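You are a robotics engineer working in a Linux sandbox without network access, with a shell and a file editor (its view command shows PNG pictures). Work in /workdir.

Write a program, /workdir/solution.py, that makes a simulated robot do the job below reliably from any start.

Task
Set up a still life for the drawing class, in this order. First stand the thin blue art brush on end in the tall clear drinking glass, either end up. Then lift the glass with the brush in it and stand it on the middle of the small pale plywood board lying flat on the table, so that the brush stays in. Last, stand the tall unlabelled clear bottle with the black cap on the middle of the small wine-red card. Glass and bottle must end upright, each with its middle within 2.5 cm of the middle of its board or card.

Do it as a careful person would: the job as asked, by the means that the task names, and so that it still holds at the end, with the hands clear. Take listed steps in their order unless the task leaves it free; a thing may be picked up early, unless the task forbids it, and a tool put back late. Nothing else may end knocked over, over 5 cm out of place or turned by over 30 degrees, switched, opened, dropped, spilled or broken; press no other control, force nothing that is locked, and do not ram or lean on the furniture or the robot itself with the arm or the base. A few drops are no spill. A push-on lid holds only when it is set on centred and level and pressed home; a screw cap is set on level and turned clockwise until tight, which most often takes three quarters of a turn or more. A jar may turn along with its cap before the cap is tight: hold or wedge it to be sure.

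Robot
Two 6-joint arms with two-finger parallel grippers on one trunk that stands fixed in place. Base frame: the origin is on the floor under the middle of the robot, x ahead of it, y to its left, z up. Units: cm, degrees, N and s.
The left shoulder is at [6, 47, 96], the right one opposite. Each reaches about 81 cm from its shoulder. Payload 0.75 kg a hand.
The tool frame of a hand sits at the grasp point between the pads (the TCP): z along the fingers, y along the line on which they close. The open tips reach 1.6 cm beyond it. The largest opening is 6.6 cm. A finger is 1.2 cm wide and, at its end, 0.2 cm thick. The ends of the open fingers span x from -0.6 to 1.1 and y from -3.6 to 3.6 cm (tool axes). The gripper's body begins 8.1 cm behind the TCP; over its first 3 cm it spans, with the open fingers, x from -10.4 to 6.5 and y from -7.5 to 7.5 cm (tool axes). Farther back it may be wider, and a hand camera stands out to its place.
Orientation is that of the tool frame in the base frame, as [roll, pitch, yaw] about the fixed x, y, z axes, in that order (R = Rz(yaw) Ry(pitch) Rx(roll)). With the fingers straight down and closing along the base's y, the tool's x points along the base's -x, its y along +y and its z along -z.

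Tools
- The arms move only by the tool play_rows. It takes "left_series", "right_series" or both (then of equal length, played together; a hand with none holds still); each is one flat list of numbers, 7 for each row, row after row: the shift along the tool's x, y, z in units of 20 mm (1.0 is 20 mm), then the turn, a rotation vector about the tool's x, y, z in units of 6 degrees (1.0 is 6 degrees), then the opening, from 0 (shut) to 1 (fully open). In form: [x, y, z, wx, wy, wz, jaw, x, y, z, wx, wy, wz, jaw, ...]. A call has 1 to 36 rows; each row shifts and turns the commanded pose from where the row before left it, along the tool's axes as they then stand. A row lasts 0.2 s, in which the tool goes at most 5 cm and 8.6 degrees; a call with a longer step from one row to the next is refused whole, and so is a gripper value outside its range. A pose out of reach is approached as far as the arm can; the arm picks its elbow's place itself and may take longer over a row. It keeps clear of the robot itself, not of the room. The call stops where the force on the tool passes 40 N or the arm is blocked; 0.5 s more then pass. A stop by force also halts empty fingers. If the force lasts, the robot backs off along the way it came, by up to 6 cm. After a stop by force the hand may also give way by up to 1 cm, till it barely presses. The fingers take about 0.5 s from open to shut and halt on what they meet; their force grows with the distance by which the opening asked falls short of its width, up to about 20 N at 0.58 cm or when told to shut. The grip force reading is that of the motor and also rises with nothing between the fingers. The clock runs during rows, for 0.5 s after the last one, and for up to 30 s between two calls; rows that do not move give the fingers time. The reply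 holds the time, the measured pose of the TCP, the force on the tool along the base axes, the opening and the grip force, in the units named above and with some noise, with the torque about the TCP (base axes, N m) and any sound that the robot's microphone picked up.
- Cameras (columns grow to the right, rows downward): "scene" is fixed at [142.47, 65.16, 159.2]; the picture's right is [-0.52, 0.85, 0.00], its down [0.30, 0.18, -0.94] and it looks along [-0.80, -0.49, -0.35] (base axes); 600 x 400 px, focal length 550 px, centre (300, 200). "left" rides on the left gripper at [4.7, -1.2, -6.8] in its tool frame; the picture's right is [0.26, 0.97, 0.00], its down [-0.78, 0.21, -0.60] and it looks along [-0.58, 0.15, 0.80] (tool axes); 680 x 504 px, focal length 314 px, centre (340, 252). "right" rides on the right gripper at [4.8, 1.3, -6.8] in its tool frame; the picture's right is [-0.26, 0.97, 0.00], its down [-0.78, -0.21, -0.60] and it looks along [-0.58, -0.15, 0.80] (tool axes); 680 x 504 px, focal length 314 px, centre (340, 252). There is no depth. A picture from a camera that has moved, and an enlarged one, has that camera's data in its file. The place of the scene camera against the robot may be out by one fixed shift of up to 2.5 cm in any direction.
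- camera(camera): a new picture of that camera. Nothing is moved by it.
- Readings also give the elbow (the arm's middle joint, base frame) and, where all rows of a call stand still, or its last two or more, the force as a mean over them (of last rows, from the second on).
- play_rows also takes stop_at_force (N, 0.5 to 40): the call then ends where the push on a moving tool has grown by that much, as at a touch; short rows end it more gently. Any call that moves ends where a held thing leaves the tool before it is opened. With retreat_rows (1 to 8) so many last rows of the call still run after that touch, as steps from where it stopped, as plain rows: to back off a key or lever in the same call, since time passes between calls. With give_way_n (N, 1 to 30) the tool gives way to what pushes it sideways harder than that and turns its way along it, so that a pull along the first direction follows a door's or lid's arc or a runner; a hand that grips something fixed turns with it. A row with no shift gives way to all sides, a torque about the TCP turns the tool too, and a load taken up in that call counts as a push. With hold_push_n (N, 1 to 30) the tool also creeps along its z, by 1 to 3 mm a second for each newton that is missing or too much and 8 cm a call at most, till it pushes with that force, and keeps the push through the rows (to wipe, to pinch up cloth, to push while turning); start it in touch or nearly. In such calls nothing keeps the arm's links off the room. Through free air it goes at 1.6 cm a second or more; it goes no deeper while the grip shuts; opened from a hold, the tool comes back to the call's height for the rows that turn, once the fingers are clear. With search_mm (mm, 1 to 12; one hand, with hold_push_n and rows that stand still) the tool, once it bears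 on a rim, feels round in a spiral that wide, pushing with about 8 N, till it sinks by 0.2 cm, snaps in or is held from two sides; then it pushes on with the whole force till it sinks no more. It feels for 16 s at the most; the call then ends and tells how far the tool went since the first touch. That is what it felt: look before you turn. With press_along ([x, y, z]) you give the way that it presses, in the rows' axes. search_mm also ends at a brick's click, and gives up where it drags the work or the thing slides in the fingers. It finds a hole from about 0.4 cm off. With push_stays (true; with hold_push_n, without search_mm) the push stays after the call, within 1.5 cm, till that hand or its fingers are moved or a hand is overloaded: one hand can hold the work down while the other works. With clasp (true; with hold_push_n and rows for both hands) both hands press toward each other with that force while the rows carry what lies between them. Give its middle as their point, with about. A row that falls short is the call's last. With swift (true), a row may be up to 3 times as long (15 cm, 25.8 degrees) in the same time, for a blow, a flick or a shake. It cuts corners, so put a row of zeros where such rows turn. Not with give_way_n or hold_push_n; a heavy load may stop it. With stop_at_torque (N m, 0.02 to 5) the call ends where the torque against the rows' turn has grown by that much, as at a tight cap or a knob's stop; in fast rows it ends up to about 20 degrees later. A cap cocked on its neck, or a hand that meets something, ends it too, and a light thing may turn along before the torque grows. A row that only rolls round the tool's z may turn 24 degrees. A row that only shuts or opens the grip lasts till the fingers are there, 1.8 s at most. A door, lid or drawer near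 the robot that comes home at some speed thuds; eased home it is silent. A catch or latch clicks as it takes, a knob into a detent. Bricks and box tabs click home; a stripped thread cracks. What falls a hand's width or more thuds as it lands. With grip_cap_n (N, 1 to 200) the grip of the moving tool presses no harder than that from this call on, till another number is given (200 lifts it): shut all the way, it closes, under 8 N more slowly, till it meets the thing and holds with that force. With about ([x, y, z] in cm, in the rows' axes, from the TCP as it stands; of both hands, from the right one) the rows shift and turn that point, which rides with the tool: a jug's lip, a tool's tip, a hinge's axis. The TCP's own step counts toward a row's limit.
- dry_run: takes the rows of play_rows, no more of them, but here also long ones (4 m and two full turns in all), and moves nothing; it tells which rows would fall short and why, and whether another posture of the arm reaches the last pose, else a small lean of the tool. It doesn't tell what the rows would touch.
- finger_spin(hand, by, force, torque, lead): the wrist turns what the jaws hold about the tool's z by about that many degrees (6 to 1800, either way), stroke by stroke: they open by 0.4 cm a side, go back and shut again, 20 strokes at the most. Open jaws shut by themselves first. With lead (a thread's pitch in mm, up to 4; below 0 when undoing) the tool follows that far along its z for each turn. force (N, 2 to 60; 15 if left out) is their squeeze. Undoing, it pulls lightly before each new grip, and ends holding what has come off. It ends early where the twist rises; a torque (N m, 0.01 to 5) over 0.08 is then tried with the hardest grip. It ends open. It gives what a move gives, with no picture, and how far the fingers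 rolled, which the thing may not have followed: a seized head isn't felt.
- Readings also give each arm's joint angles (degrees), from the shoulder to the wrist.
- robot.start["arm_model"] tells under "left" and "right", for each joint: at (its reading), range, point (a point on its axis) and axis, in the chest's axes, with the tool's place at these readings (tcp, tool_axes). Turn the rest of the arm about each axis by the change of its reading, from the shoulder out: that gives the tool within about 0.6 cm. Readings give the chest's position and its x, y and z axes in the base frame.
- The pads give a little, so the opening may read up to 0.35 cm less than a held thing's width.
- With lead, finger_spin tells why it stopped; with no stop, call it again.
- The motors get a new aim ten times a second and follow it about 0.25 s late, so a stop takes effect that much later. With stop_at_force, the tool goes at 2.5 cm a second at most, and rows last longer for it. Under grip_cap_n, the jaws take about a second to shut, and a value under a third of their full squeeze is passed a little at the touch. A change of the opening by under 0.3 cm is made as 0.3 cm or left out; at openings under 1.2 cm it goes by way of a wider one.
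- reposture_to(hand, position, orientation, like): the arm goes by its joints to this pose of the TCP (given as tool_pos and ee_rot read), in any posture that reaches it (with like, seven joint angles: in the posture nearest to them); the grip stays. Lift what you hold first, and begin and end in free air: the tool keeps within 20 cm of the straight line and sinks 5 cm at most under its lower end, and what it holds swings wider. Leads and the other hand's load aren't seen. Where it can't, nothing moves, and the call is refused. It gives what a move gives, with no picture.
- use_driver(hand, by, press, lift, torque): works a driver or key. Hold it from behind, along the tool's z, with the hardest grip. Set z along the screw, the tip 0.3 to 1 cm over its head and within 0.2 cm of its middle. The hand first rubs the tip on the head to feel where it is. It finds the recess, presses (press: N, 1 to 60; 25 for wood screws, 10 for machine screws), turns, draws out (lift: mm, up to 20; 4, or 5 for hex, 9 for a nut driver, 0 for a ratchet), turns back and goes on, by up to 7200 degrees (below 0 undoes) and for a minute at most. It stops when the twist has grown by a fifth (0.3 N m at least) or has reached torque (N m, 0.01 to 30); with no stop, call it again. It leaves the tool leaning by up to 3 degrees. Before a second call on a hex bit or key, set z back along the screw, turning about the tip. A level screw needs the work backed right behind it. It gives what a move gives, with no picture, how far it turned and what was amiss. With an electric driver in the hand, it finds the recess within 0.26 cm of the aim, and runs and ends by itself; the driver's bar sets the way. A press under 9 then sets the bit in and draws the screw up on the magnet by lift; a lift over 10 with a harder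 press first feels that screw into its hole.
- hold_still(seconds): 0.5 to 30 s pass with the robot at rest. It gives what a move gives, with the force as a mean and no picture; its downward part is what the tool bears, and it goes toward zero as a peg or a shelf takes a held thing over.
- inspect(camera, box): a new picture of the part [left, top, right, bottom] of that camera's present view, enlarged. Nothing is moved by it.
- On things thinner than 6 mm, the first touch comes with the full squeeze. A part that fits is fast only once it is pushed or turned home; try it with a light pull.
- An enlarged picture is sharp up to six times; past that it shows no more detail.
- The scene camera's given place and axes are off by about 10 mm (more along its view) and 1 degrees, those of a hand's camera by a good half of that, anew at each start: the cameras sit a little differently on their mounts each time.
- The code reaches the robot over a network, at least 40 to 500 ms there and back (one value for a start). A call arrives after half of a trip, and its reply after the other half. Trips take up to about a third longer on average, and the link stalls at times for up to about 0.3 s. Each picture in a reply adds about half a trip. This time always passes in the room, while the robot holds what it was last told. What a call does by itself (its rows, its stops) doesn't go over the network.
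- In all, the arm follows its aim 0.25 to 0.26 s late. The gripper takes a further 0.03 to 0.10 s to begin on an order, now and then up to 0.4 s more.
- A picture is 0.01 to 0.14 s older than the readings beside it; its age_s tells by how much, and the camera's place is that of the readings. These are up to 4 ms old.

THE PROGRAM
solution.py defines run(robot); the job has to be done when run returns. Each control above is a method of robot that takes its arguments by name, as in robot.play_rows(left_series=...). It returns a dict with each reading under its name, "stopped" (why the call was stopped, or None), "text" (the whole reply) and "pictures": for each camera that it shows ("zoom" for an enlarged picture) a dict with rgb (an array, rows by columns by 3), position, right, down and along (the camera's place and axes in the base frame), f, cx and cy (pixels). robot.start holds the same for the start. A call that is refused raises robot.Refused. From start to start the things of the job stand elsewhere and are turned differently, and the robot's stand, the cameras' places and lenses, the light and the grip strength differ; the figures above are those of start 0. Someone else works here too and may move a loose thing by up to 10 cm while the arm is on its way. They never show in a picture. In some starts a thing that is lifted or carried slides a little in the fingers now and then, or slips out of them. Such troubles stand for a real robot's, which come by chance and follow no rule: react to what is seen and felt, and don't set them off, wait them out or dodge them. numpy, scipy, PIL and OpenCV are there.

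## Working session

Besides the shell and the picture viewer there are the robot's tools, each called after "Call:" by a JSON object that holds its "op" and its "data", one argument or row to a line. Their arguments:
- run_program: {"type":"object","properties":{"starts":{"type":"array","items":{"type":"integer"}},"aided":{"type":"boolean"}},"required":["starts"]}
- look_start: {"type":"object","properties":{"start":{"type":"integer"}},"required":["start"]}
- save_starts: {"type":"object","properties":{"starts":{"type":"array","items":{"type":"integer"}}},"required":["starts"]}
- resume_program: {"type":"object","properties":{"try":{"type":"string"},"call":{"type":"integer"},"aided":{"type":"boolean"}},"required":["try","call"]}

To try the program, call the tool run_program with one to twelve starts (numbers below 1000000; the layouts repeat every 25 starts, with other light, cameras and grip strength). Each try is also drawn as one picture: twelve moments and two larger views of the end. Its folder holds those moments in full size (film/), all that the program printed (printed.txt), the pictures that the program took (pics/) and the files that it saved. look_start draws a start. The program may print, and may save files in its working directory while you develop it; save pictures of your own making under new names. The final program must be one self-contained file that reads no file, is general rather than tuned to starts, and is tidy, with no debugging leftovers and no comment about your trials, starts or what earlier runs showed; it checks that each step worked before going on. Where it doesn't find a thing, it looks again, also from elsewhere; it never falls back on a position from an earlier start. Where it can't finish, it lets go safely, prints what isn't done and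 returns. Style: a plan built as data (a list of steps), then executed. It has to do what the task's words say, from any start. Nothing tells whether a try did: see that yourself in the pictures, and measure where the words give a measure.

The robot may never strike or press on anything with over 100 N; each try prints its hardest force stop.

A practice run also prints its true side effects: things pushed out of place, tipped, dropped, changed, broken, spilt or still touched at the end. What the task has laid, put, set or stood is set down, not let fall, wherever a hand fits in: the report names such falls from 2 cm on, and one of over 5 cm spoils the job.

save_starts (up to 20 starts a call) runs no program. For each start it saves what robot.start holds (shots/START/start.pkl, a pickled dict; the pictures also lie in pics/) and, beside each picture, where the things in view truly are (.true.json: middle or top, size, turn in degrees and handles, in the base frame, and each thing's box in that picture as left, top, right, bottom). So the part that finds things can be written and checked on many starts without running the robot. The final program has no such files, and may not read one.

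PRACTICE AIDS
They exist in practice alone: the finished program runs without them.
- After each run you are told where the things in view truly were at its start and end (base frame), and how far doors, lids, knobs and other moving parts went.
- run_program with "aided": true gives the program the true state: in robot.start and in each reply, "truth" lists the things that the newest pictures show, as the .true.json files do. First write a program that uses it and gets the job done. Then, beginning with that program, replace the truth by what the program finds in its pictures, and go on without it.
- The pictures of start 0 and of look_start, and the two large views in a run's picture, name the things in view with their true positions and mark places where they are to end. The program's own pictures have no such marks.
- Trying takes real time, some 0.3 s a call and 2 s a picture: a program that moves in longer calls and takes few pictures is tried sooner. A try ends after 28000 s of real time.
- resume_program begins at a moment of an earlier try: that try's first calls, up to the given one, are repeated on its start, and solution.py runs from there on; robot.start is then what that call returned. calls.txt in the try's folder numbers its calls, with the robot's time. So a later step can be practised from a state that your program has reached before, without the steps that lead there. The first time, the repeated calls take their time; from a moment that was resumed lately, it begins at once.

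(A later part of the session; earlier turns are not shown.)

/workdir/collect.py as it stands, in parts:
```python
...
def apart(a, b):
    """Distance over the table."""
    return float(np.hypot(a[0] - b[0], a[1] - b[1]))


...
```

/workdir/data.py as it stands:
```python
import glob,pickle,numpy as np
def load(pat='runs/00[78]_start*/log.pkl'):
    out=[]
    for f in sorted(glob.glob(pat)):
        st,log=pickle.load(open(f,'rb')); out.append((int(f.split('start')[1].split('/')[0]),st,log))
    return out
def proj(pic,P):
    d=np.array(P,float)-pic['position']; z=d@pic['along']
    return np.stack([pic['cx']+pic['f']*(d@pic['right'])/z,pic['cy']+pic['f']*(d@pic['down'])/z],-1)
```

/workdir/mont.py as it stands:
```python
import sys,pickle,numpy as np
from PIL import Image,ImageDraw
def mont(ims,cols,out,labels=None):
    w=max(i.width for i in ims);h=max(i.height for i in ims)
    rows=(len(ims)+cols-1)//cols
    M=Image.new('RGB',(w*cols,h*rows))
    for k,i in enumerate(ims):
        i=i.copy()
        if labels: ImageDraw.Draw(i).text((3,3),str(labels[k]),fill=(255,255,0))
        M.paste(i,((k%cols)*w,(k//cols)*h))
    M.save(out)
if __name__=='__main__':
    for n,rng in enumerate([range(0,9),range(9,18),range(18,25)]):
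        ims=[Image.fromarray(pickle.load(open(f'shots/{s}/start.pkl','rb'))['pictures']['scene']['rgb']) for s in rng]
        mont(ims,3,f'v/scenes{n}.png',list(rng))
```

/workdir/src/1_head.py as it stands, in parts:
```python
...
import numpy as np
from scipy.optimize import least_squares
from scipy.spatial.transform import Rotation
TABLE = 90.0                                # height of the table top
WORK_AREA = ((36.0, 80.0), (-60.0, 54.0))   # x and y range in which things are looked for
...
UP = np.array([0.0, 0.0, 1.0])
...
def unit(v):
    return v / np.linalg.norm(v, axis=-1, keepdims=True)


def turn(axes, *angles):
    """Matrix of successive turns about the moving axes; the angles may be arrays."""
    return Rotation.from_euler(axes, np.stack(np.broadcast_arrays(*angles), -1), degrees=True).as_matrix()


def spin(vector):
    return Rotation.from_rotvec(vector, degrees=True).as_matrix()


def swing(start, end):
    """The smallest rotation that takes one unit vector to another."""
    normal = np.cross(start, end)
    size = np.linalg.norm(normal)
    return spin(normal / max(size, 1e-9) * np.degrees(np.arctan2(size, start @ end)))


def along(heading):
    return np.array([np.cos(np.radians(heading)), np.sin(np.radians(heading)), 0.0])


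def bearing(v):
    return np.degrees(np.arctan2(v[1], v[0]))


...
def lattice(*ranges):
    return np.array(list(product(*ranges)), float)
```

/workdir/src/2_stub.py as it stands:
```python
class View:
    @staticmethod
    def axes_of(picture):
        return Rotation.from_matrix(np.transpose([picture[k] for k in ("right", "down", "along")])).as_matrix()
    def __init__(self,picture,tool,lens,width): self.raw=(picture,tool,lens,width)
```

View /workdir/v/a.png

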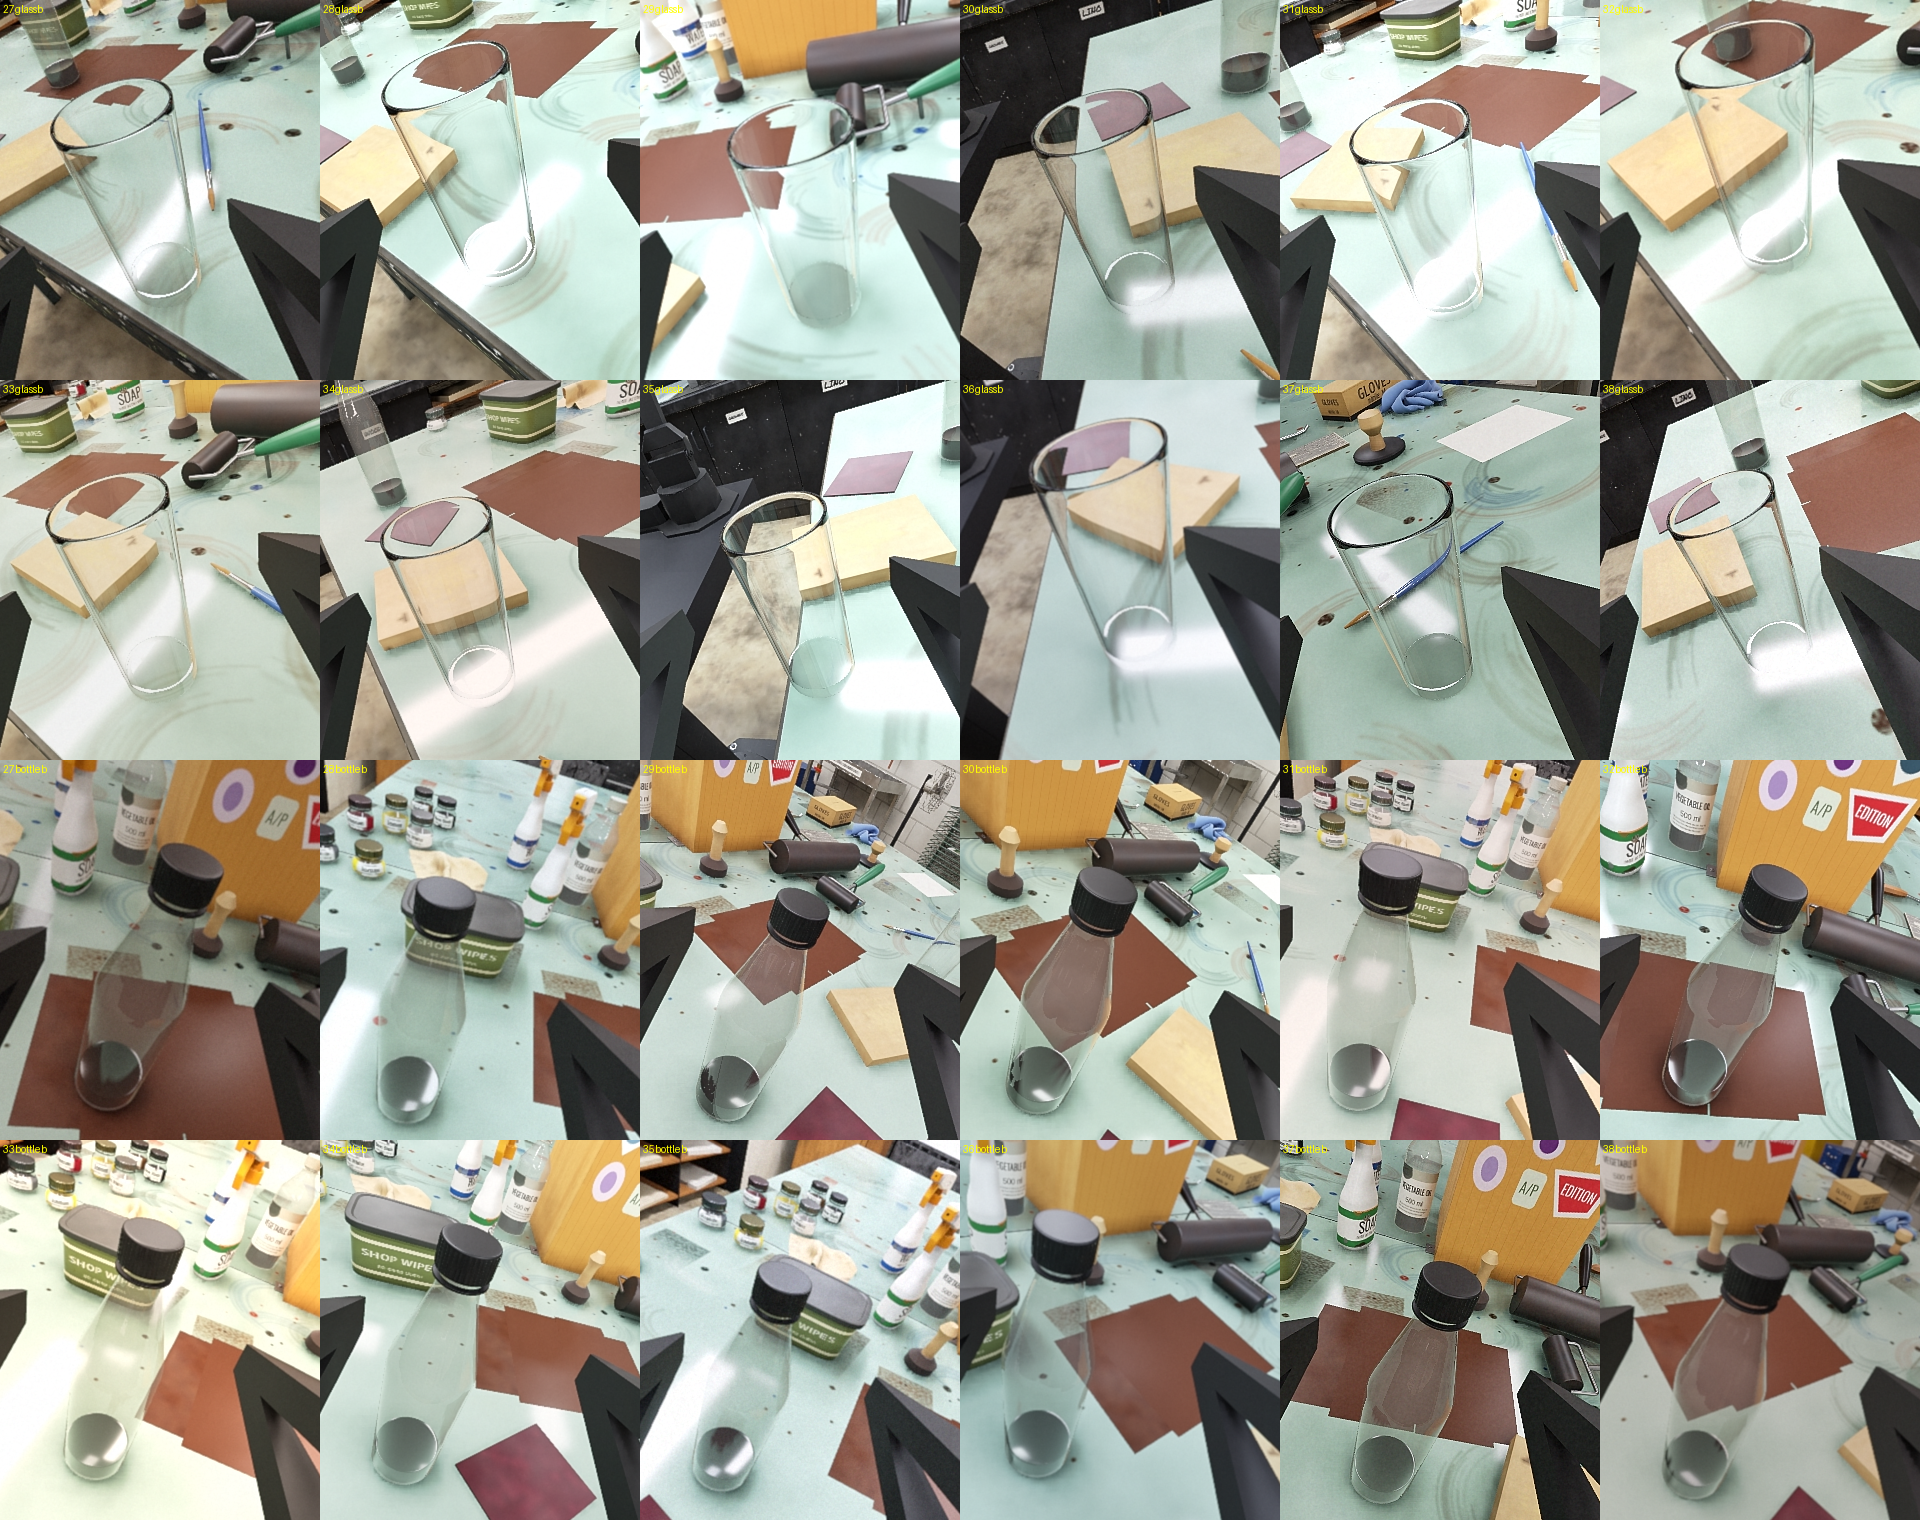

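```bash
cd /workdir; python3 - <<'E'
from data import *
from mont import *
import cv2
D=load()
np.set_printoptions(precision=2,suppress=True,linewidth=200)
# chroma scatter for regions found by flood from true centres
res={k:[] for k in('table','board','card')}
for s,st,log in D:
    T={t['name']:t for t in st['truth']}
    for tag,side,raw in log:
        if not(tag.startswith('obs') or tag=='survey' or tag.endswith('a')): continue
        pic=raw[0]; L=np.log(cv2.GaussianBlur(pic['rgb'].astype(np.float32),(0,0),1.5)+12)
        G=np.array([[x,y,90] for x in range(40,70,2) for y in range(-50,45,2)]); u=proj(pic,G); ok=(u[:,0]>0)&(u[:,0]<679)&(u[:,1]>0)&(u[:,1]<170)&((G-pic['position'])@pic['along']>0)
        if ok.sum()<20: continue
        tb=np.median(L[u[ok,1].astype(int),u[ok,0].astype(int)],0); f=lambda v:np.array([v[0]-v[1],v[2]-v[1],v[1]])
        res['table'].append(f(tb))
        for k,n in(('board','rough plywood blank'),('card','book cover board')):
            u=proj(pic,T[n]['centre'])
            if 15<u[0]<665 and 15<u[1]<(200 if not 270<u[0]<440 else 330):
                v=L[int(u[1]),int(u[0])]
                if v.max()>4.3 or k=='card': res[k].append(np.r_[f(v-tb),f(v)])
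for k,v in res.items():
    v=np.array(v); print(k,len(v)); print(np.percentile(v,[3,10,25,50,75,90,97],axis=0).T)
ims=[];lab=[]
for s,st,log in D[:8]:
    for tag,side,raw in log:
        if tag=='brush': ims.append(Image.fromarray(raw[0]['rgb']).crop((180,0,500,400))); lab.append(s)
for s,st,log in D:
    for tag,side,raw in log:
        if tag=='obsbottle' and len(ims)<12: ims.append(Image.fromarray(raw[0]['rgb']).crop((180,0,500,400))); lab.append(s)
mont(ims,6,'v/a.png',lab)
E
```

```text
table 75
[[-0.11 -0.1  -0.09 -0.07 -0.04 -0.03 -0.01]
 [-0.11 -0.09 -0.06 -0.05 -0.03 -0.02 -0.01]
 [ 5.23  5.31  5.38  5.43  5.48  5.52  5.58]]
board 48
[[ 0.01  0.08  0.12  0.14  0.15  0.18  0.2 ]
 [-0.22 -0.2  -0.18 -0.14 -0.13 -0.08 -0.03]
 [-0.05 -0.03 -0.01  0.    0.02  0.03  0.04]
 [ 0.    0.04  0.06  0.08  0.09  0.11  0.12]
 [-0.3  -0.26 -0.24 -0.18 -0.16 -0.15 -0.11]
 [ 5.25  5.34  5.39  5.43  5.49  5.53  5.58]]
card 31
[[-0.04  0.01  0.2   0.53  0.63  0.66  0.67]
 [ 0.02  0.03  0.08  0.14  0.16  0.18  0.2 ]
 [-1.1  -1.08 -1.03 -0.89 -0.32  0.03  0.04]
 [-0.07 -0.03  0.15  0.47  0.57  0.61  0.63]
 [-0.04 -0.04  0.04  0.08  0.12  0.14  0.15]
 [ 4.23  4.3   4.37  4.62  5.19  5.47  5.52]]
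```

View /workdir/v/a.png

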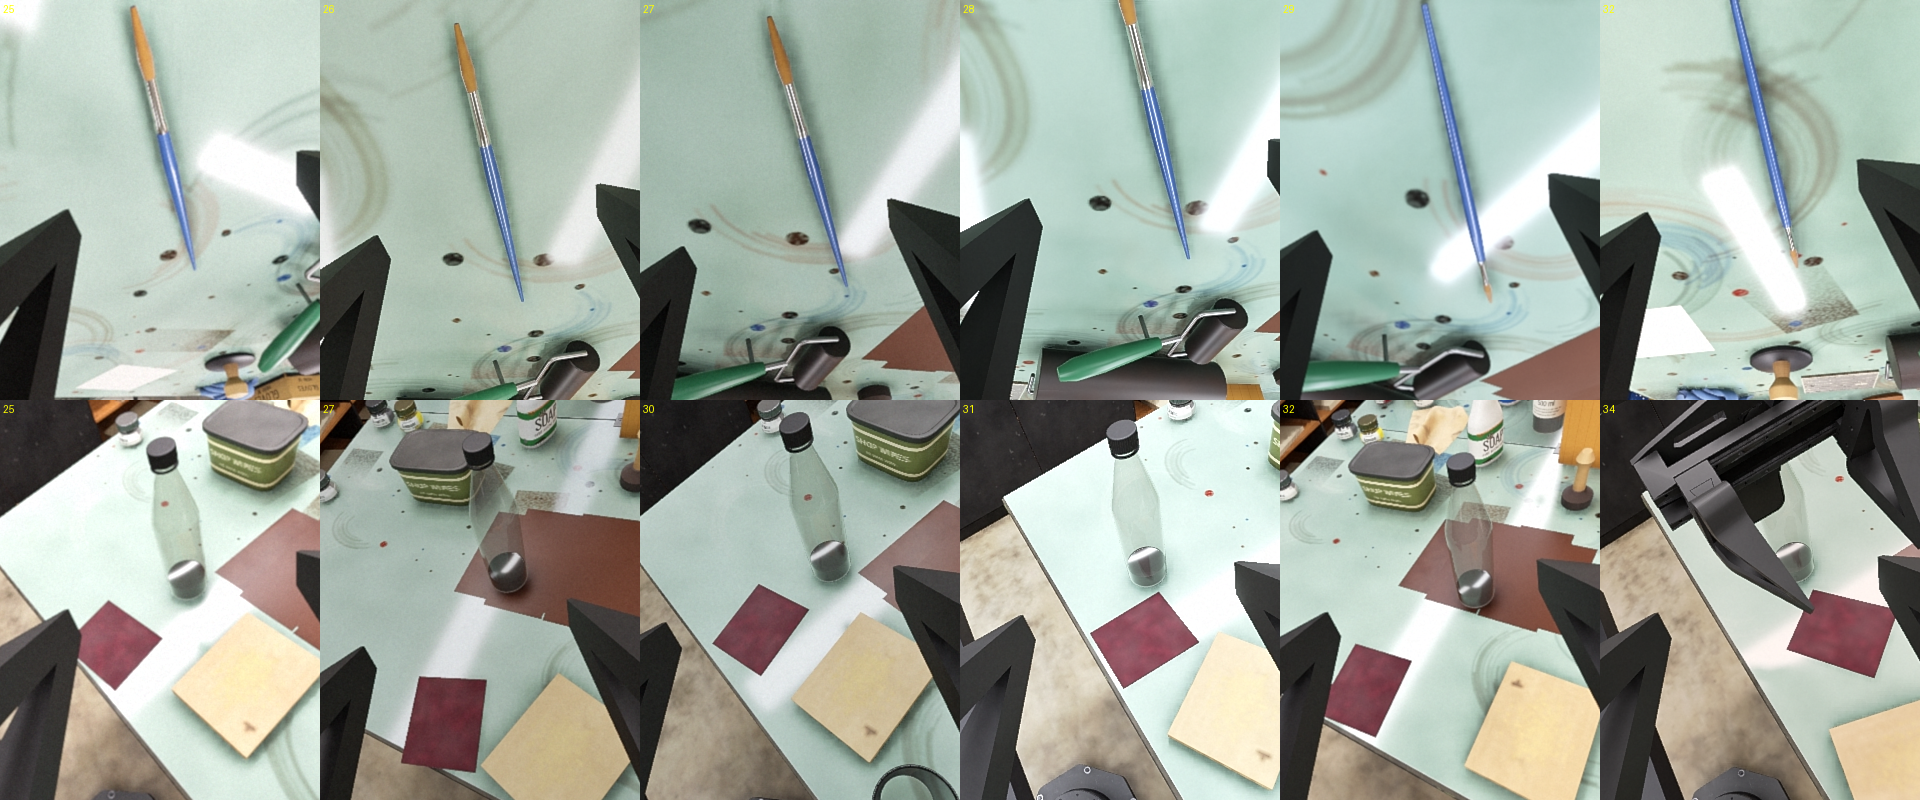

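```bash
cd /workdir; rm src/2_stub.py; sed -i 's/^from scipy.optimize import least_squares/from scipy.ndimage import map_coordinates\nfrom scipy.optimize import least_squares/' src/1_head.py
cat > src/2_see.py <<'E'


# ---------------------------------------------------------------- pictures

def ramp(value, none, full):
    return np.clip((value - none) / (full - none), 0, 1)


def sample(image, pixels):
    return map_coordinates(image, [pixels[..., 1], pixels[..., 0]], order=1, cval=np.nan)


def finger_corners(width):
    """For each finger, its outline from the root's outer edge round the tip to the root's inner edge."""
    corners = np.array([[1.93, 2.48, -4], [0.74, 0.2, 1.6], [0.74, 0, 1.6], [-0.24, 0, 1.6], [-2.16, 0.5, -4]])
    return np.array([(corners + [0, width / 2, 0]) * [1, side, 1] for side in (1, -1)])


class Camera:
    """A pinhole at a given place with given axes (right, down, along)."""

    def __init__(self, picture, pose=None):
        self.eye, self.axes = pose or self.pose_of(picture)
        self.focal, self.centre = picture["f"], np.array([picture["cx"], picture["cy"]]) - 0.5

    @staticmethod
    def pose_of(picture):
        axes = np.transpose([picture[key] for key in ("right", "down", "along")])
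        return np.array(picture["position"], float), Rotation.from_matrix(axes).as_matrix()

    def project(self, points):
        local = (points - self.eye) @ self.axes
        return self.centre + self.focal * local[..., :2] / np.maximum(local[..., 2:], 1e-3)


class View(Camera):
    """A picture turned into maps of how much each pixel looks like each material."""

    def __init__(self, picture, pose=None, fingers=()):
        super().__init__(picture, pose)
        colour = np.log(np.asarray(picture["rgb"], np.float32) + 12)
        self.hidden = np.zeros(colour.shape[:2], np.uint8)
        for corners in fingers:
            outline = self.project(corners)
            outline[[0, -1]] += 3 * (outline[[0, -1]] - outline[[1, -2]])
            cv2.fillPoly(self.hidden, [outline.astype(np.int32)], 1)
        self.hidden = cv2.dilate(self.hidden, np.ones((5, 5), np.uint8)) > 0
        red, green, blue = np.moveaxis(colour - self.table_colour(colour), -1, 0)
        grey = (red + green + blue) / 3
        self.maps = {
            "shade": -grey / 0.2,
            "black": ramp(grey, -0.1, -0.9) * ramp(np.ptp([red - 0.06, green, blue - 0.04], axis=0), 0.35, 0.15),
            "wood": ramp(red - blue, 0.06, 0.24) * ramp(red, -0.42, -0.22),
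            "wine": ramp(red - green, 0.12, 0.26) * ramp(blue - green, 0.0, 0.09),
            "blue": ramp(blue - (red + green) / 2, 0.05, 0.3) * ramp(green - red, -0.06, 0.0)}
        self.blurred = {}

    def table_colour(self, colour):
        """The table's top gives the white balance and the brightness."""
        pixels = self.project(lattice(np.arange(*WORK_AREA[0]), np.arange(*WORK_AREA[1]), [TABLE])).astype(int)
        column, row = pixels[np.all((pixels >= 0) & (pixels < colour.shape[1::-1]), axis=1)].T
        found = colour[row, column][~self.hidden[row, column]]
        found = found[(found[:, 1] > found[:, 0] - 0.02) & (found[:, 1] > 4.7)]
        return np.median(found, axis=0) if len(found) > 20 else np.log([218.0, 232.0, 222.0])

    def tint(self, name, blur):
        blur = 1.3 ** round(np.log(blur) / np.log(1.3))
        if (name, blur) not in self.blurred:
            self.blurred[name, blur] = np.where(self.hidden, np.nan, cv2.GaussianBlur(self.maps[name], (0, 0), blur))
        return self.blurred[name, blur]


def fit_lens(picture, brightest, mount, width):
    """The hand camera's real place and axes in the tool frame, from the dark fingertips' outline."""
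    corners = finger_corners(width)
    shares = [(0, np.linspace(0.45, 0.95, 10)), (2, np.linspace(0.2, 0.8, 5)), (3, np.linspace(0.05, 0.6, 10))]
    starts, ends, share = (np.concatenate(parts, axis=1) for parts in zip(*[
        (corners[:, [k] * len(t)], corners[:, [k + 1] * len(t)], t[None, :, None]) for k, t in shares]))
    points = (starts + share * (ends - starts)).reshape(-1, 3)

    def lens(change):
        return mount[0] + change[:3], spin(change[3:]) @ mount[1]

    def marks(change):
        return Camera(picture, lens(change)).project(points)

    nominal = Camera(picture, mount)
    normals = (unit(nominal.project(ends) - nominal.project(starts))[..., ::-1]
               * [[[-1, 1]], [[1, -1]]]).reshape(-1, 2)
    image = cv2.GaussianBlur(brightest, (0, 0), 0.8)

    def step(pixels, gap):
        return np.nan_to_num(sample(image, pixels + gap * normals) - sample(image, pixels - gap * normals))

    span = np.arange(-1.6, 1.61, 0.1)
    shifts = lattice(span, span, span[::4])
    pixels = nominal.project(points - shifts[:, None])
    change = np.r_[shifts[np.clip(step(pixels, 5), -40, 80).mean(axis=1).argmax()], 0, 0, 0]
    for reach in (10, 5, 2.5):
        offered = marks(change) + np.arange(-reach, reach + 0.1, 0.25)[:, None, None] * normals
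        steps = step(offered, 0.8)
        found, clear = offered[steps.argmax(axis=0), np.arange(len(points))], steps.max(axis=0) > 15
        change = least_squares(lambda c: np.r_[((marks(c) - found) * normals).sum(axis=1) * clear, c / 1.2],
                               change, loss="soft_l1").x
    fitting = clear & (np.abs(((marks(change) - found) * normals).sum(axis=1)) < 1)
    return lens(change) if fitting.mean() > 0.7 else None


# ---------------------------------------------------------------- the things and their outlines

@dataclass(frozen=True)
class Stroke:
    """Marks along a part of a thing's outline, in the thing's frame, and how they show."""
    points: np.ndarray
    heart: tuple            # a point inside this part
    tint: str
    kind: str               # a "line", an "edge" with the tint inside, or a "faint" mark of either sort
    breadth: float = 0.0    # of a line
    trust: float = 1.0
    leads: bool = False     # searched for first


def arc(radius, height, start, end, count):
    return radius * np.array([along(angle) for angle in np.linspace(start, end, count)]) + height * UP


def flanks(eye, top, bottom, count):
    """Both sides of a round wall between two (radius, height), as seen from the eye."""
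    grazing = np.degrees(np.arccos(min(top[0] / np.hypot(*eye[:2]), 1)))
    return [np.linspace(*(radius * along(bearing(eye) + side * grazing) + height * UP
                          for radius, height in (top, bottom)), count) for side in (1, -1)]


def glass_outline(eye):
    """From the middle of the rim."""
    near = bearing(eye)
    return [Stroke(arc(3.0, 0, near - 95, near + 95, 18), (0, 0, 0), "shade", "line", 0.25, leads=True),
            Stroke(arc(3.0, 0, near + 105, near + 255, 12), (0, 0, 0), "shade", "line", 0.15, 0.7, leads=True),
            Stroke(arc(2.5, -13.8, near + 90, near + 270, 6), (0, 0, -13.8), "shade", "faint", 0.2, 0.3),
            *(Stroke(wall, (0, 0, -7), "shade", "faint", 0.15, 0.5)
              for wall in flanks(eye, (3.05, -1), (2.8, -12.5), 10))]


def bottle_outline(eye):
    """From the middle of the cap; the ink gives the lean."""
    near = bearing(eye)
    return [Stroke(arc(1.6, 0.8, near + 100, near + 260, 9), (0, 0, 0), "black", "edge", leads=True),
            Stroke(arc(1.55, -1.3, near - 75, near + 75, 9), (0, 0, 0), "black", "edge", leads=True),
            *(Stroke(side, (0, 0, 0), "black", "edge", leads=True) for side in flanks(eye, (1.6, 0.6), (1.6, -0.7), 4)),
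            Stroke(arc(2.9, -19.5, near + 20, near + 340, 18), (0, 0, -19.5), "black", "edge", trust=0.5)]


def slab_outline(size, tint):
    """From the middle of the top; a side that faces the eye adds to the outline."""
    def outline(eye):
        corners = np.array([[1, 1, 0], [-1, 1, 0], [-1, -1, 0], [1, -1, 0], [1, 1, 0]]) * size / 2
        edges = [np.linspace(a + 0.1 * (b - a), b + 0.1 * (a - b), 8) for a, b in zip(corners, corners[1:])]
        facing = [(eye - edge.mean(axis=0)) @ edge.mean(axis=0) > 0 for edge in edges]
        return [Stroke(edge - size[2] * UP * faces, (0, 0, 0), tint, "edge", leads=True)
                for edge, faces in zip(edges, facing)]
    return outline


def brush_outline(eye):
    """From the middle of the blue handle, x toward the bristles."""
    axis = np.array([1.0, 0.0, 0.0])
    across = unit(np.cross(axis, eye)) * np.linspace(-0.06, 0.06, 3)[:, None]
    return [Stroke(np.linspace(-7.3, 7.8, 16)[:, None] * axis, (0, 0, 0), "blue", "line", 0.7, leads=True),
            Stroke(np.linspace(11.8, 13.3, 5)[:, None] * axis, (0, 0, 0), "wood", "line", 0.6, 0.5),
            *(Stroke(end * axis + across, (0, 0, 0), "blue", "edge", trust=0.6) for end in (-8.35, 8.35))]


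@dataclass(frozen=True)
class Thing:
    name: str
    outline: callable
    height: float           # of the outline's origin above what the thing rests on
    grain: float            # step of the search
    yaws: range = None      # none for a round thing
    enough: float = 0.5     # the score from which it counts as seen


BOARD_SIZE, CARD_SIZE = np.array([16.0, 13.0, 1.8]), np.array([11.0, 13.0, 0.3])
BRUSH = Thing("brush", brush_outline, 0.45, 0.9, range(0, 360, 8))
GLASS = Thing("glass", glass_outline, 15.0, 0.3)
BOTTLE = Thing("bottle", bottle_outline, 22.3, 0.4)
BOARD = Thing("board", slab_outline(BOARD_SIZE, "wood"), BOARD_SIZE[2], 1.5, range(0, 180, 12))
CARD = Thing("card", slab_outline(CARD_SIZE, "wine"), CARD_SIZE[2], 1.5, range(0, 180, 12))


@dataclass(frozen=True)
class Sighting:
    """A thing's pose as one camera has it, that camera's errors included."""
    pos: np.ndarray
    axes: np.ndarray
    eye: np.ndarray
    score: float

    @property
    def level(self):
        """The turn about the camera that stands the thing upright."""
        return swing(self.axes[:, 2], UP)

    @property
    def place(self):
        return self.eye + self.level @ (self.pos - self.eye)


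def respond(view, stroke, pos, axes, grain, shifts=np.zeros(1)):
    """How plainly each mark shows, for one pose or many, when shifted outward by these pixels."""
    def project(points):
        return view.project(pos[..., None, :] + points @ np.swapaxes(axes, -1, -2))

    pixels = project(stroke.points)
    normals = unit(np.gradient(pixels, axis=-2) + 1e-9)[..., ::-1] * [1, -1]
    normals *= np.copysign(1, ((pixels - project(np.array([stroke.heart]))) * normals).sum(axis=-1, keepdims=True))
    scale = view.focal / np.median(np.linalg.norm(pos + axes @ stroke.points.mean(axis=0) - view.eye, axis=-1))
    blur = max(0.6, 0.4 * scale * max(grain, 0.6 * stroke.breadth))
    gap = max(1.0 + blur, scale * (grain + stroke.breadth))
    image = view.tint(stroke.tint, blur)

    def read(side):
        return sample(image, pixels[..., None, :] + (shifts + side * gap)[:, None] * normals[..., None, :])

    inner, outer = read(-1), read(1)
    if stroke.kind == "edge":
        return pixels, normals, (inner - outer) * 1.6
    middle = read(0)
    if stroke.kind == "line":
        return pixels, normals, (middle - np.maximum(inner, outer)) * 1.6
    return pixels, normals, np.maximum(np.abs(inner - outer), np.abs(2 * middle - inner - outer)) * 2


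def rate(view, strokes, pos, axes, grain, shifts=np.zeros(1)):
    """The share of an outline that shows, for one pose or many; what is hidden counts for little."""
    total = 0.0
    for stroke in strokes:
        shown = np.fmax.reduce(respond(view, stroke, pos, axes, grain, shifts)[2], axis=-1)
        total = total + stroke.trust * np.nan_to_num(np.sqrt(np.clip(shown, 0, 1)), nan=0.25).sum(axis=-1)
    return total / sum(stroke.trust * len(stroke.points) for stroke in strokes)


def settle(views, thing, pos, axes, leeway=(3, 3, 1.5, 3, 3, 15), expected=None):
    """Draw an outline onto what the views show.  Leeway: how far it may be from the expected pose."""
    expected = expected or (pos, axes)
    change = np.r_[pos - expected[0], Rotation.from_matrix(axes @ expected[1].T).as_rotvec(degrees=True)]

    def pose(c):
        return expected[0] + c[:3], spin(c[3:]) @ expected[1]

    def misfit(c):
        pos, axes = pose(c)
        offsets = [((view.project(pos + points @ axes.T) - found) * normals).sum(axis=1) * weight
                   for view, points, found, normals, weight in matches]
        offsets = np.concatenate(offsets)
        return np.r_[offsets / np.sqrt(1 + (offsets / 2) ** 2) ** 0.75, 2 * c / leeway]

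    for reach in np.array([1.5, 1.0, 0.5, 0.3]) * max(thing.grain, 0.4):
        pos, axes = pose(change)
        matches = []
        for view in views:
            span = max(1.5, reach * view.focal / np.linalg.norm(pos - view.eye))
            shifts = np.linspace(-span, span, 41)
            for stroke in thing.outline((view.eye - pos) @ axes):
                pixels, normals, shown = respond(view, stroke, pos, axes, 0.1 * reach, shifts)
                shown = np.nan_to_num(shown)
                best = (shown * (1 - 0.3 * (shifts / span) ** 2)).argmax(axis=1)
                weight = stroke.trust * ramp(shown.max(axis=1), 0.15, 0.7) * (best % 40 > 0)
                matches.append((view, stroke.points, pixels + shifts[best, None] * normals, normals, weight))
        change = least_squares(misfit, change, x_scale=leeway, max_nfev=20).x
    pos, axes = pose(change)
    score = min(rate(view, thing.outline((view.eye - pos) @ axes), pos, axes, 0.1, np.linspace(-1, 1, 3))
                for view in views)
    return Sighting(pos, axes, views[0].eye, float(score))


def search(view, thing, near=None, within=4.0, rest=TABLE):
    """The best match for a thing near a place, or anywhere on the table; None if there is no good one."""
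    grain = thing.grain
    if near is None:
        places = lattice(*(np.arange(*span, grain) for span in WORK_AREA), [rest + thing.height])
    else:
        span = np.arange(-within, within + grain / 2, grain)
        heights = np.arange(-2, 2.1, 0.5) if thing.yaws is None else [-1.2, 0, 1.2]
        places = lattice(span, span, heights) + [near[0], near[1], rest + thing.height]
    places = places[np.all(np.abs(view.project(places) - view.centre) < 1.3 * view.centre, axis=1)]
    if not len(places):
        return None
    if thing.yaws is None:
        axes = turn("Z", bearing((view.eye - places).T))
        eye = np.median(np.einsum("ni,nij->nj", view.eye - places, axes), axis=0)
    else:
        axes = np.tile(turn("Z", np.array(thing.yaws)), (len(places), 1, 1))
        places = np.repeat(places, len(thing.yaws), axis=0)
        eye = 40 * UP
    scores = rate(view, [stroke for stroke in thing.outline(eye) if stroke.leads], places, axes, grain)
    leans = spin(lattice(*[np.arange(-6, 6.1, 1) if thing.yaws is None else [0]] * 2, [0]))
    sightings = []
    for _ in range(6):
        best = scores.argmax()
        place, upright = places[best], axes[best]
        alike = axes[:, :, 0] @ upright[:, 0] > 0.9
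        scores[alike & (np.linalg.norm(places - place, axis=1) < 2 * grain + 0.5)] = -1
        fits = rate(view, thing.outline((view.eye - place) @ upright), np.tile(place, (len(leans), 1)),
                    leans @ upright, grain)
        sightings.append(settle([view], thing, place, leans[fits.argmax()] @ upright,
                                expected=(np.r_[place[:2], rest + thing.height], upright)))
    best = max(sightings, key=lambda sighting: sighting.score)
    return best if best.score > thing.enough else None
E
cat > dev.py <<'E'
import glob,pickle,time,sys,os
import numpy as np
np.set_printoptions(precision=2,suppress=True,linewidth=200)
exec(''.join(open(f).read() for f in sorted(glob.glob('/workdir/src/[0-2]*.py'))))
from data import load
from mont import mont,Image,ImageDraw
NAMES={'brush':'art brush','glass':'tall glass','bottle':'drawing ink bottle','board':'rough plywood blank','card':'book cover board'}
def mkview(raw,lens):
    pic,(p,R),_,w=raw
    return View(pic,(p+R@lens[0],R@lens[1]),p+finger_corners(w)@R.T)
def draw(pic,view,items,z=2,box=None):
    im=Image.fromarray(pic['rgb']); 
    if box is None: box=(0,0,im.width,im.height)
    box=[int(b) for b in box]; im=im.crop(box).resize((int((box[2]-box[0])*z),int((box[3]-box[1])*z)),Image.BICUBIC); d=ImageDraw.Draw(im)
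    for th,s in items:
        if s is None: continue
        for st in th.outline((view.eye-s.pos)@s.axes):
            for u in (view.project(s.pos+st.points@s.axes.T)+.5-box[:2])*z: d.ellipse([u[0]-1,u[1]-1,u[0]+1,u[1]+1],fill=(255,0,0))
    return im
def around(pic,view,th,s,size=270):
    U=np.vstack([view.project(s.pos+st.points@s.axes.T) for st in th.outline((view.eye-s.pos)@s.axes)]); c=(U.max(0)+U.min(0))/2; h=int(min(300,np.ptp(U,axis=0).max()/2+12)); c=c.astype(int)
    return draw(pic,view,[(th,s)],size/2/h,(c[0]-h,c[1]-h,c[0]+h,c[1]+h))
def lenses(st,log):
    out={}
    for side in('left','right'):
        L=[raw for tag,sd,raw in log if sd==side]; br=np.max([st['pictures'][side]['rgb'].mean(2),L[0][0]['rgb'].mean(2)],0).astype(np.float32)
        out[side]=fit_lens(L[0][0],br,L[0][2],L[0][3])
    return out
E
cat > t1.py <<'E'
from dev import *
D=load()
for s,st,log in D:
    t=time.time(); Ls=lenses(st,log); o=[]
    for side in Ls:
        L=[raw for tag,sd,raw in log if sd==side]; br=np.max([r[0]['rgb'].mean(2) for r in L],0).astype(np.float32); l2=fit_lens(L[0][0],br,L[0][2],L[0][3]); l=Ls[side]
        o+=[None if l is None else l[0]-L[0][2][0], None if l is None or l2 is None else l2[0]-l[0]]
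    print(s,*o,round(time.time()-t,2))
E
python3 t1.py
```

```text
25 [-0.21 -0.36 -0.18] [ 0.01 -0.    0.01] [-0.37 -0.76  0.25] [ 0.    0.01 -0.  ] 0.39
26 [ 0.1  -0.05 -0.1 ] [ 0.01  0.03 -0.  ] [ 0.29 -0.04  0.43] [-0.01  0.01  0.  ] 0.35
27 [-0.27 -0.44  0.21] [ 0. -0.  0.] [0.77 0.5  0.09] [ 0.01 -0.02  0.  ] 0.34
28 [ 0.47 -0.04  0.1 ] [-0. -0. -0.] [-0.72 -0.84  0.39] [-0.01  0.01 -0.  ] 0.34
29 [-0.5  -0.54 -0.41] [-0.   -0.01  0.  ] [-0.18  0.21  0.81] [ 0.   -0.    0.01] 0.34
30 [-0.1  -0.33  0.58] [-0.01 -0.03  0.01] None None 0.33
31 [-0.42  0.37 -0.13] [-0.01  0.01  0.  ] [-0.04 -0.26 -0.23] [-0.01 -0.02 -0.01] 0.34
32 [ 0.29 -0.27 -0.58] [0.01 0.   0.  ] [-0.12  0.15 -0.26] [-0.01  0.01  0.01] 0.35
33 [-0.39  0.12 -0.18] [-0.02 -0.01 -0.02] [-0.75 -0.08  0.79] [ 0.01 -0.    0.03] 0.36
34 [-0.52 -0.44  0.24] [-0.01 -0.01 -0.  ] [-0.24 -0.26  0.08] [-0.01  0.01  0.  ] 0.35
35 [ 1.04 -0.38 -0.76] [ 0.01  0.09 -0.02] [ 0.39 -0.07 -0.12] [-0.01  0.   -0.01] 0.34
36 [-0.26 -0.04 -0.72] [-0.   -0.01 -0.  ] [-0.54  0.41 -0.51] [ 0.   -0.01 -0.01] 0.36
37 [ 0.25 -0.32 -0.05] [0. 0. 0.] [0.34 0.71 0.35] [ 0. -0. -0.] 0.36
38 [-0.46 -0.36  0.98] [-0.01  0.01 -0.  ] [ 0.29  0.52 -0.87] [-0.    0.    0.01] 0.37
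```

```bash
cd /workdir; cat > t2.py <<'E'
from dev import *
D=load(); ims=[];lab=[]
for s,st,log in D:
    Ls=lenses(st,log); T={t['name']:t for t in st['truth']}; line=f'{s}'
    for tag,side,raw in log:
        if tag!='survey': continue
        v=mkview(raw,Ls[side] or raw[2])
        for th in ((BRUSH,GLASS,BOARD) if side=='right' else (BOTTLE,CARD,BOARD)):
            t=time.time(); r=search(v,replace(th,enough=0)); t=time.time()-t
            tr=T[NAMES[th.name]]; c=np.array(tr['centre']); 
            if th is BRUSH: c=c-2.9*along(tr['yaw'])
            line+=f' |{th.name[:3]} {r.score:.2f} {apart(r.place,c):4.1f} {apart(r.pos,c):4.1f}'+(f' {(bearing(r.axes[:,0])-tr["yaw"]+180)%360-180:4.0f}' if th is BRUSH else '')+(f' {t:.1f}s' if s==25 else '')
            if th.name in sys.argv: ims.append(around(raw[0],v,th,r)); lab.append(f'{s} {r.score:.2f}')
    print(line)
if ims: mont(ims,7,'v/a.png',lab)
E
python3 t2.py glass bottle
```

```text
25 |bru 0.86  2.6  2.6   -4 1.3s |gla 0.97  1.4  1.4 0.5s |boa 0.97  4.2  2.3 0.4s |bot 0.65 13.7 13.7 0.3s |car 1.00  0.9  2.3 0.4s |boa 0.93  1.9  2.2 0.4s
26 |bru 0.88  3.0  4.7  179 |gla 0.99  1.4  1.2 |boa 0.99  1.7  3.1 |bot 0.67 17.3 17.5 |car 1.00  1.3  2.3 |boa 0.98  0.9  1.8
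27 |bru 0.93  1.8  1.4   -1 |gla 0.99  1.1  0.4 |boa 0.92  3.2  1.2 |bot 0.62 18.3 18.3 |car 1.00  1.2  2.3 |boa 0.86  1.7  2.2
28 |bru 0.84  3.8  3.8    1 |gla 1.00  0.9  2.3 |boa 0.78  1.7  2.8 |bot 0.77  2.6  2.6 |car 1.00  0.8  1.1 |boa 0.70  0.6  1.0
29 |bru 0.97  2.6  2.6   -2 |gla 0.87  1.7  1.8 |boa 0.87  3.1  2.2 |bot 0.62 14.8 14.9 |car 0.74  8.4  4.6 |boa 1.00  1.3  1.5
30 |bru 1.00  3.7  3.7    1 |gla 0.92  2.1  1.9 |boa 0.96  3.5  2.8 |bot 0.67 20.9 20.7 |car 1.00  1.1  1.5 |boa 1.00  0.7  1.1
31 |bru 0.96  3.6  3.5   -4 |gla 1.00  1.6  1.7 |boa 0.90  0.2  3.1 |bot 0.86  1.7  1.8 |car 1.00  1.1  1.1 |boa 0.69  0.3  1.4
32 |bru 0.76  6.5  6.6   -1 |gla 0.98  3.2  4.1 |boa 0.93  1.7  3.2 |bot 0.66 18.1 18.1 |car 1.00  1.1  2.5 |boa 0.76  3.8  4.3
33 |bru 0.92  1.7  1.7   -6 |gla 0.95  1.3  0.3 |boa 0.99  1.0  2.1 |bot 0.61 17.9 18.7 |car 0.99  2.9  2.1 |boa 0.79  3.1  2.1
34 |bru 1.00  2.9  2.8   -3 |gla 0.84  0.9  1.7 |boa 0.95  1.3  3.7 |bot 0.83  0.2  0.7 |car 1.00  1.8  1.3 |boa 0.75  1.7  1.6
35 |bru 0.94  3.9  3.8    1 |gla 0.94  1.6  0.2 |boa 0.78  3.3  3.4 |bot 0.68  1.2  0.9 |car 0.72  1.3  1.3 |boa 1.00  0.7  0.9
36 |bru 0.87  4.5  4.6    0 |gla 0.88  1.6  2.2 |boa 0.63 17.1 19.1 |bot 0.53  5.9  6.8 |car 1.00  0.9  2.1 |boa 0.91  2.4  3.1
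37 |bru 0.90  0.8  0.9   -2 |gla 0.97  1.6  0.7 |boa 1.00  0.4  1.0 |bot 0.85  2.1  2.2 |car 1.00  1.7  2.0 |boa 0.79  3.2  3.6
38 |bru 0.98  3.0  2.8    3 |gla 0.90  1.7  1.8 |boa 0.79  3.7  1.6 |bot 0.50 34.3 34.3 |car 0.74  1.9  1.3 |boa 0.99  2.2  1.3
```

```bash
cd /workdir; python3 - <<'E'
from dev import *
D=load(); ims=[];lab=[]
for s,st,log in D:
    if s not in (25,29,30,32,33,36,38): continue
    Ls=lenses(st,log)
    for tag,side,raw in log:
        if tag!='survey' or (side=='right' and s not in(32,36)): continue
        v=mkview(raw,Ls[side] or raw[2])
        it=[(th,search(v,replace(th,enough=0))) for th in ((BRUSH,GLASS,BOARD) if side=='right' else (BOTTLE,CARD,BOARD))]
        ims.append(draw(raw[0],v,it,1,(0,0,680,340))); lab.append(f'{s}{side}')
mont(ims,3,'v/a.png',lab)
E
```

```text
(no output)
```

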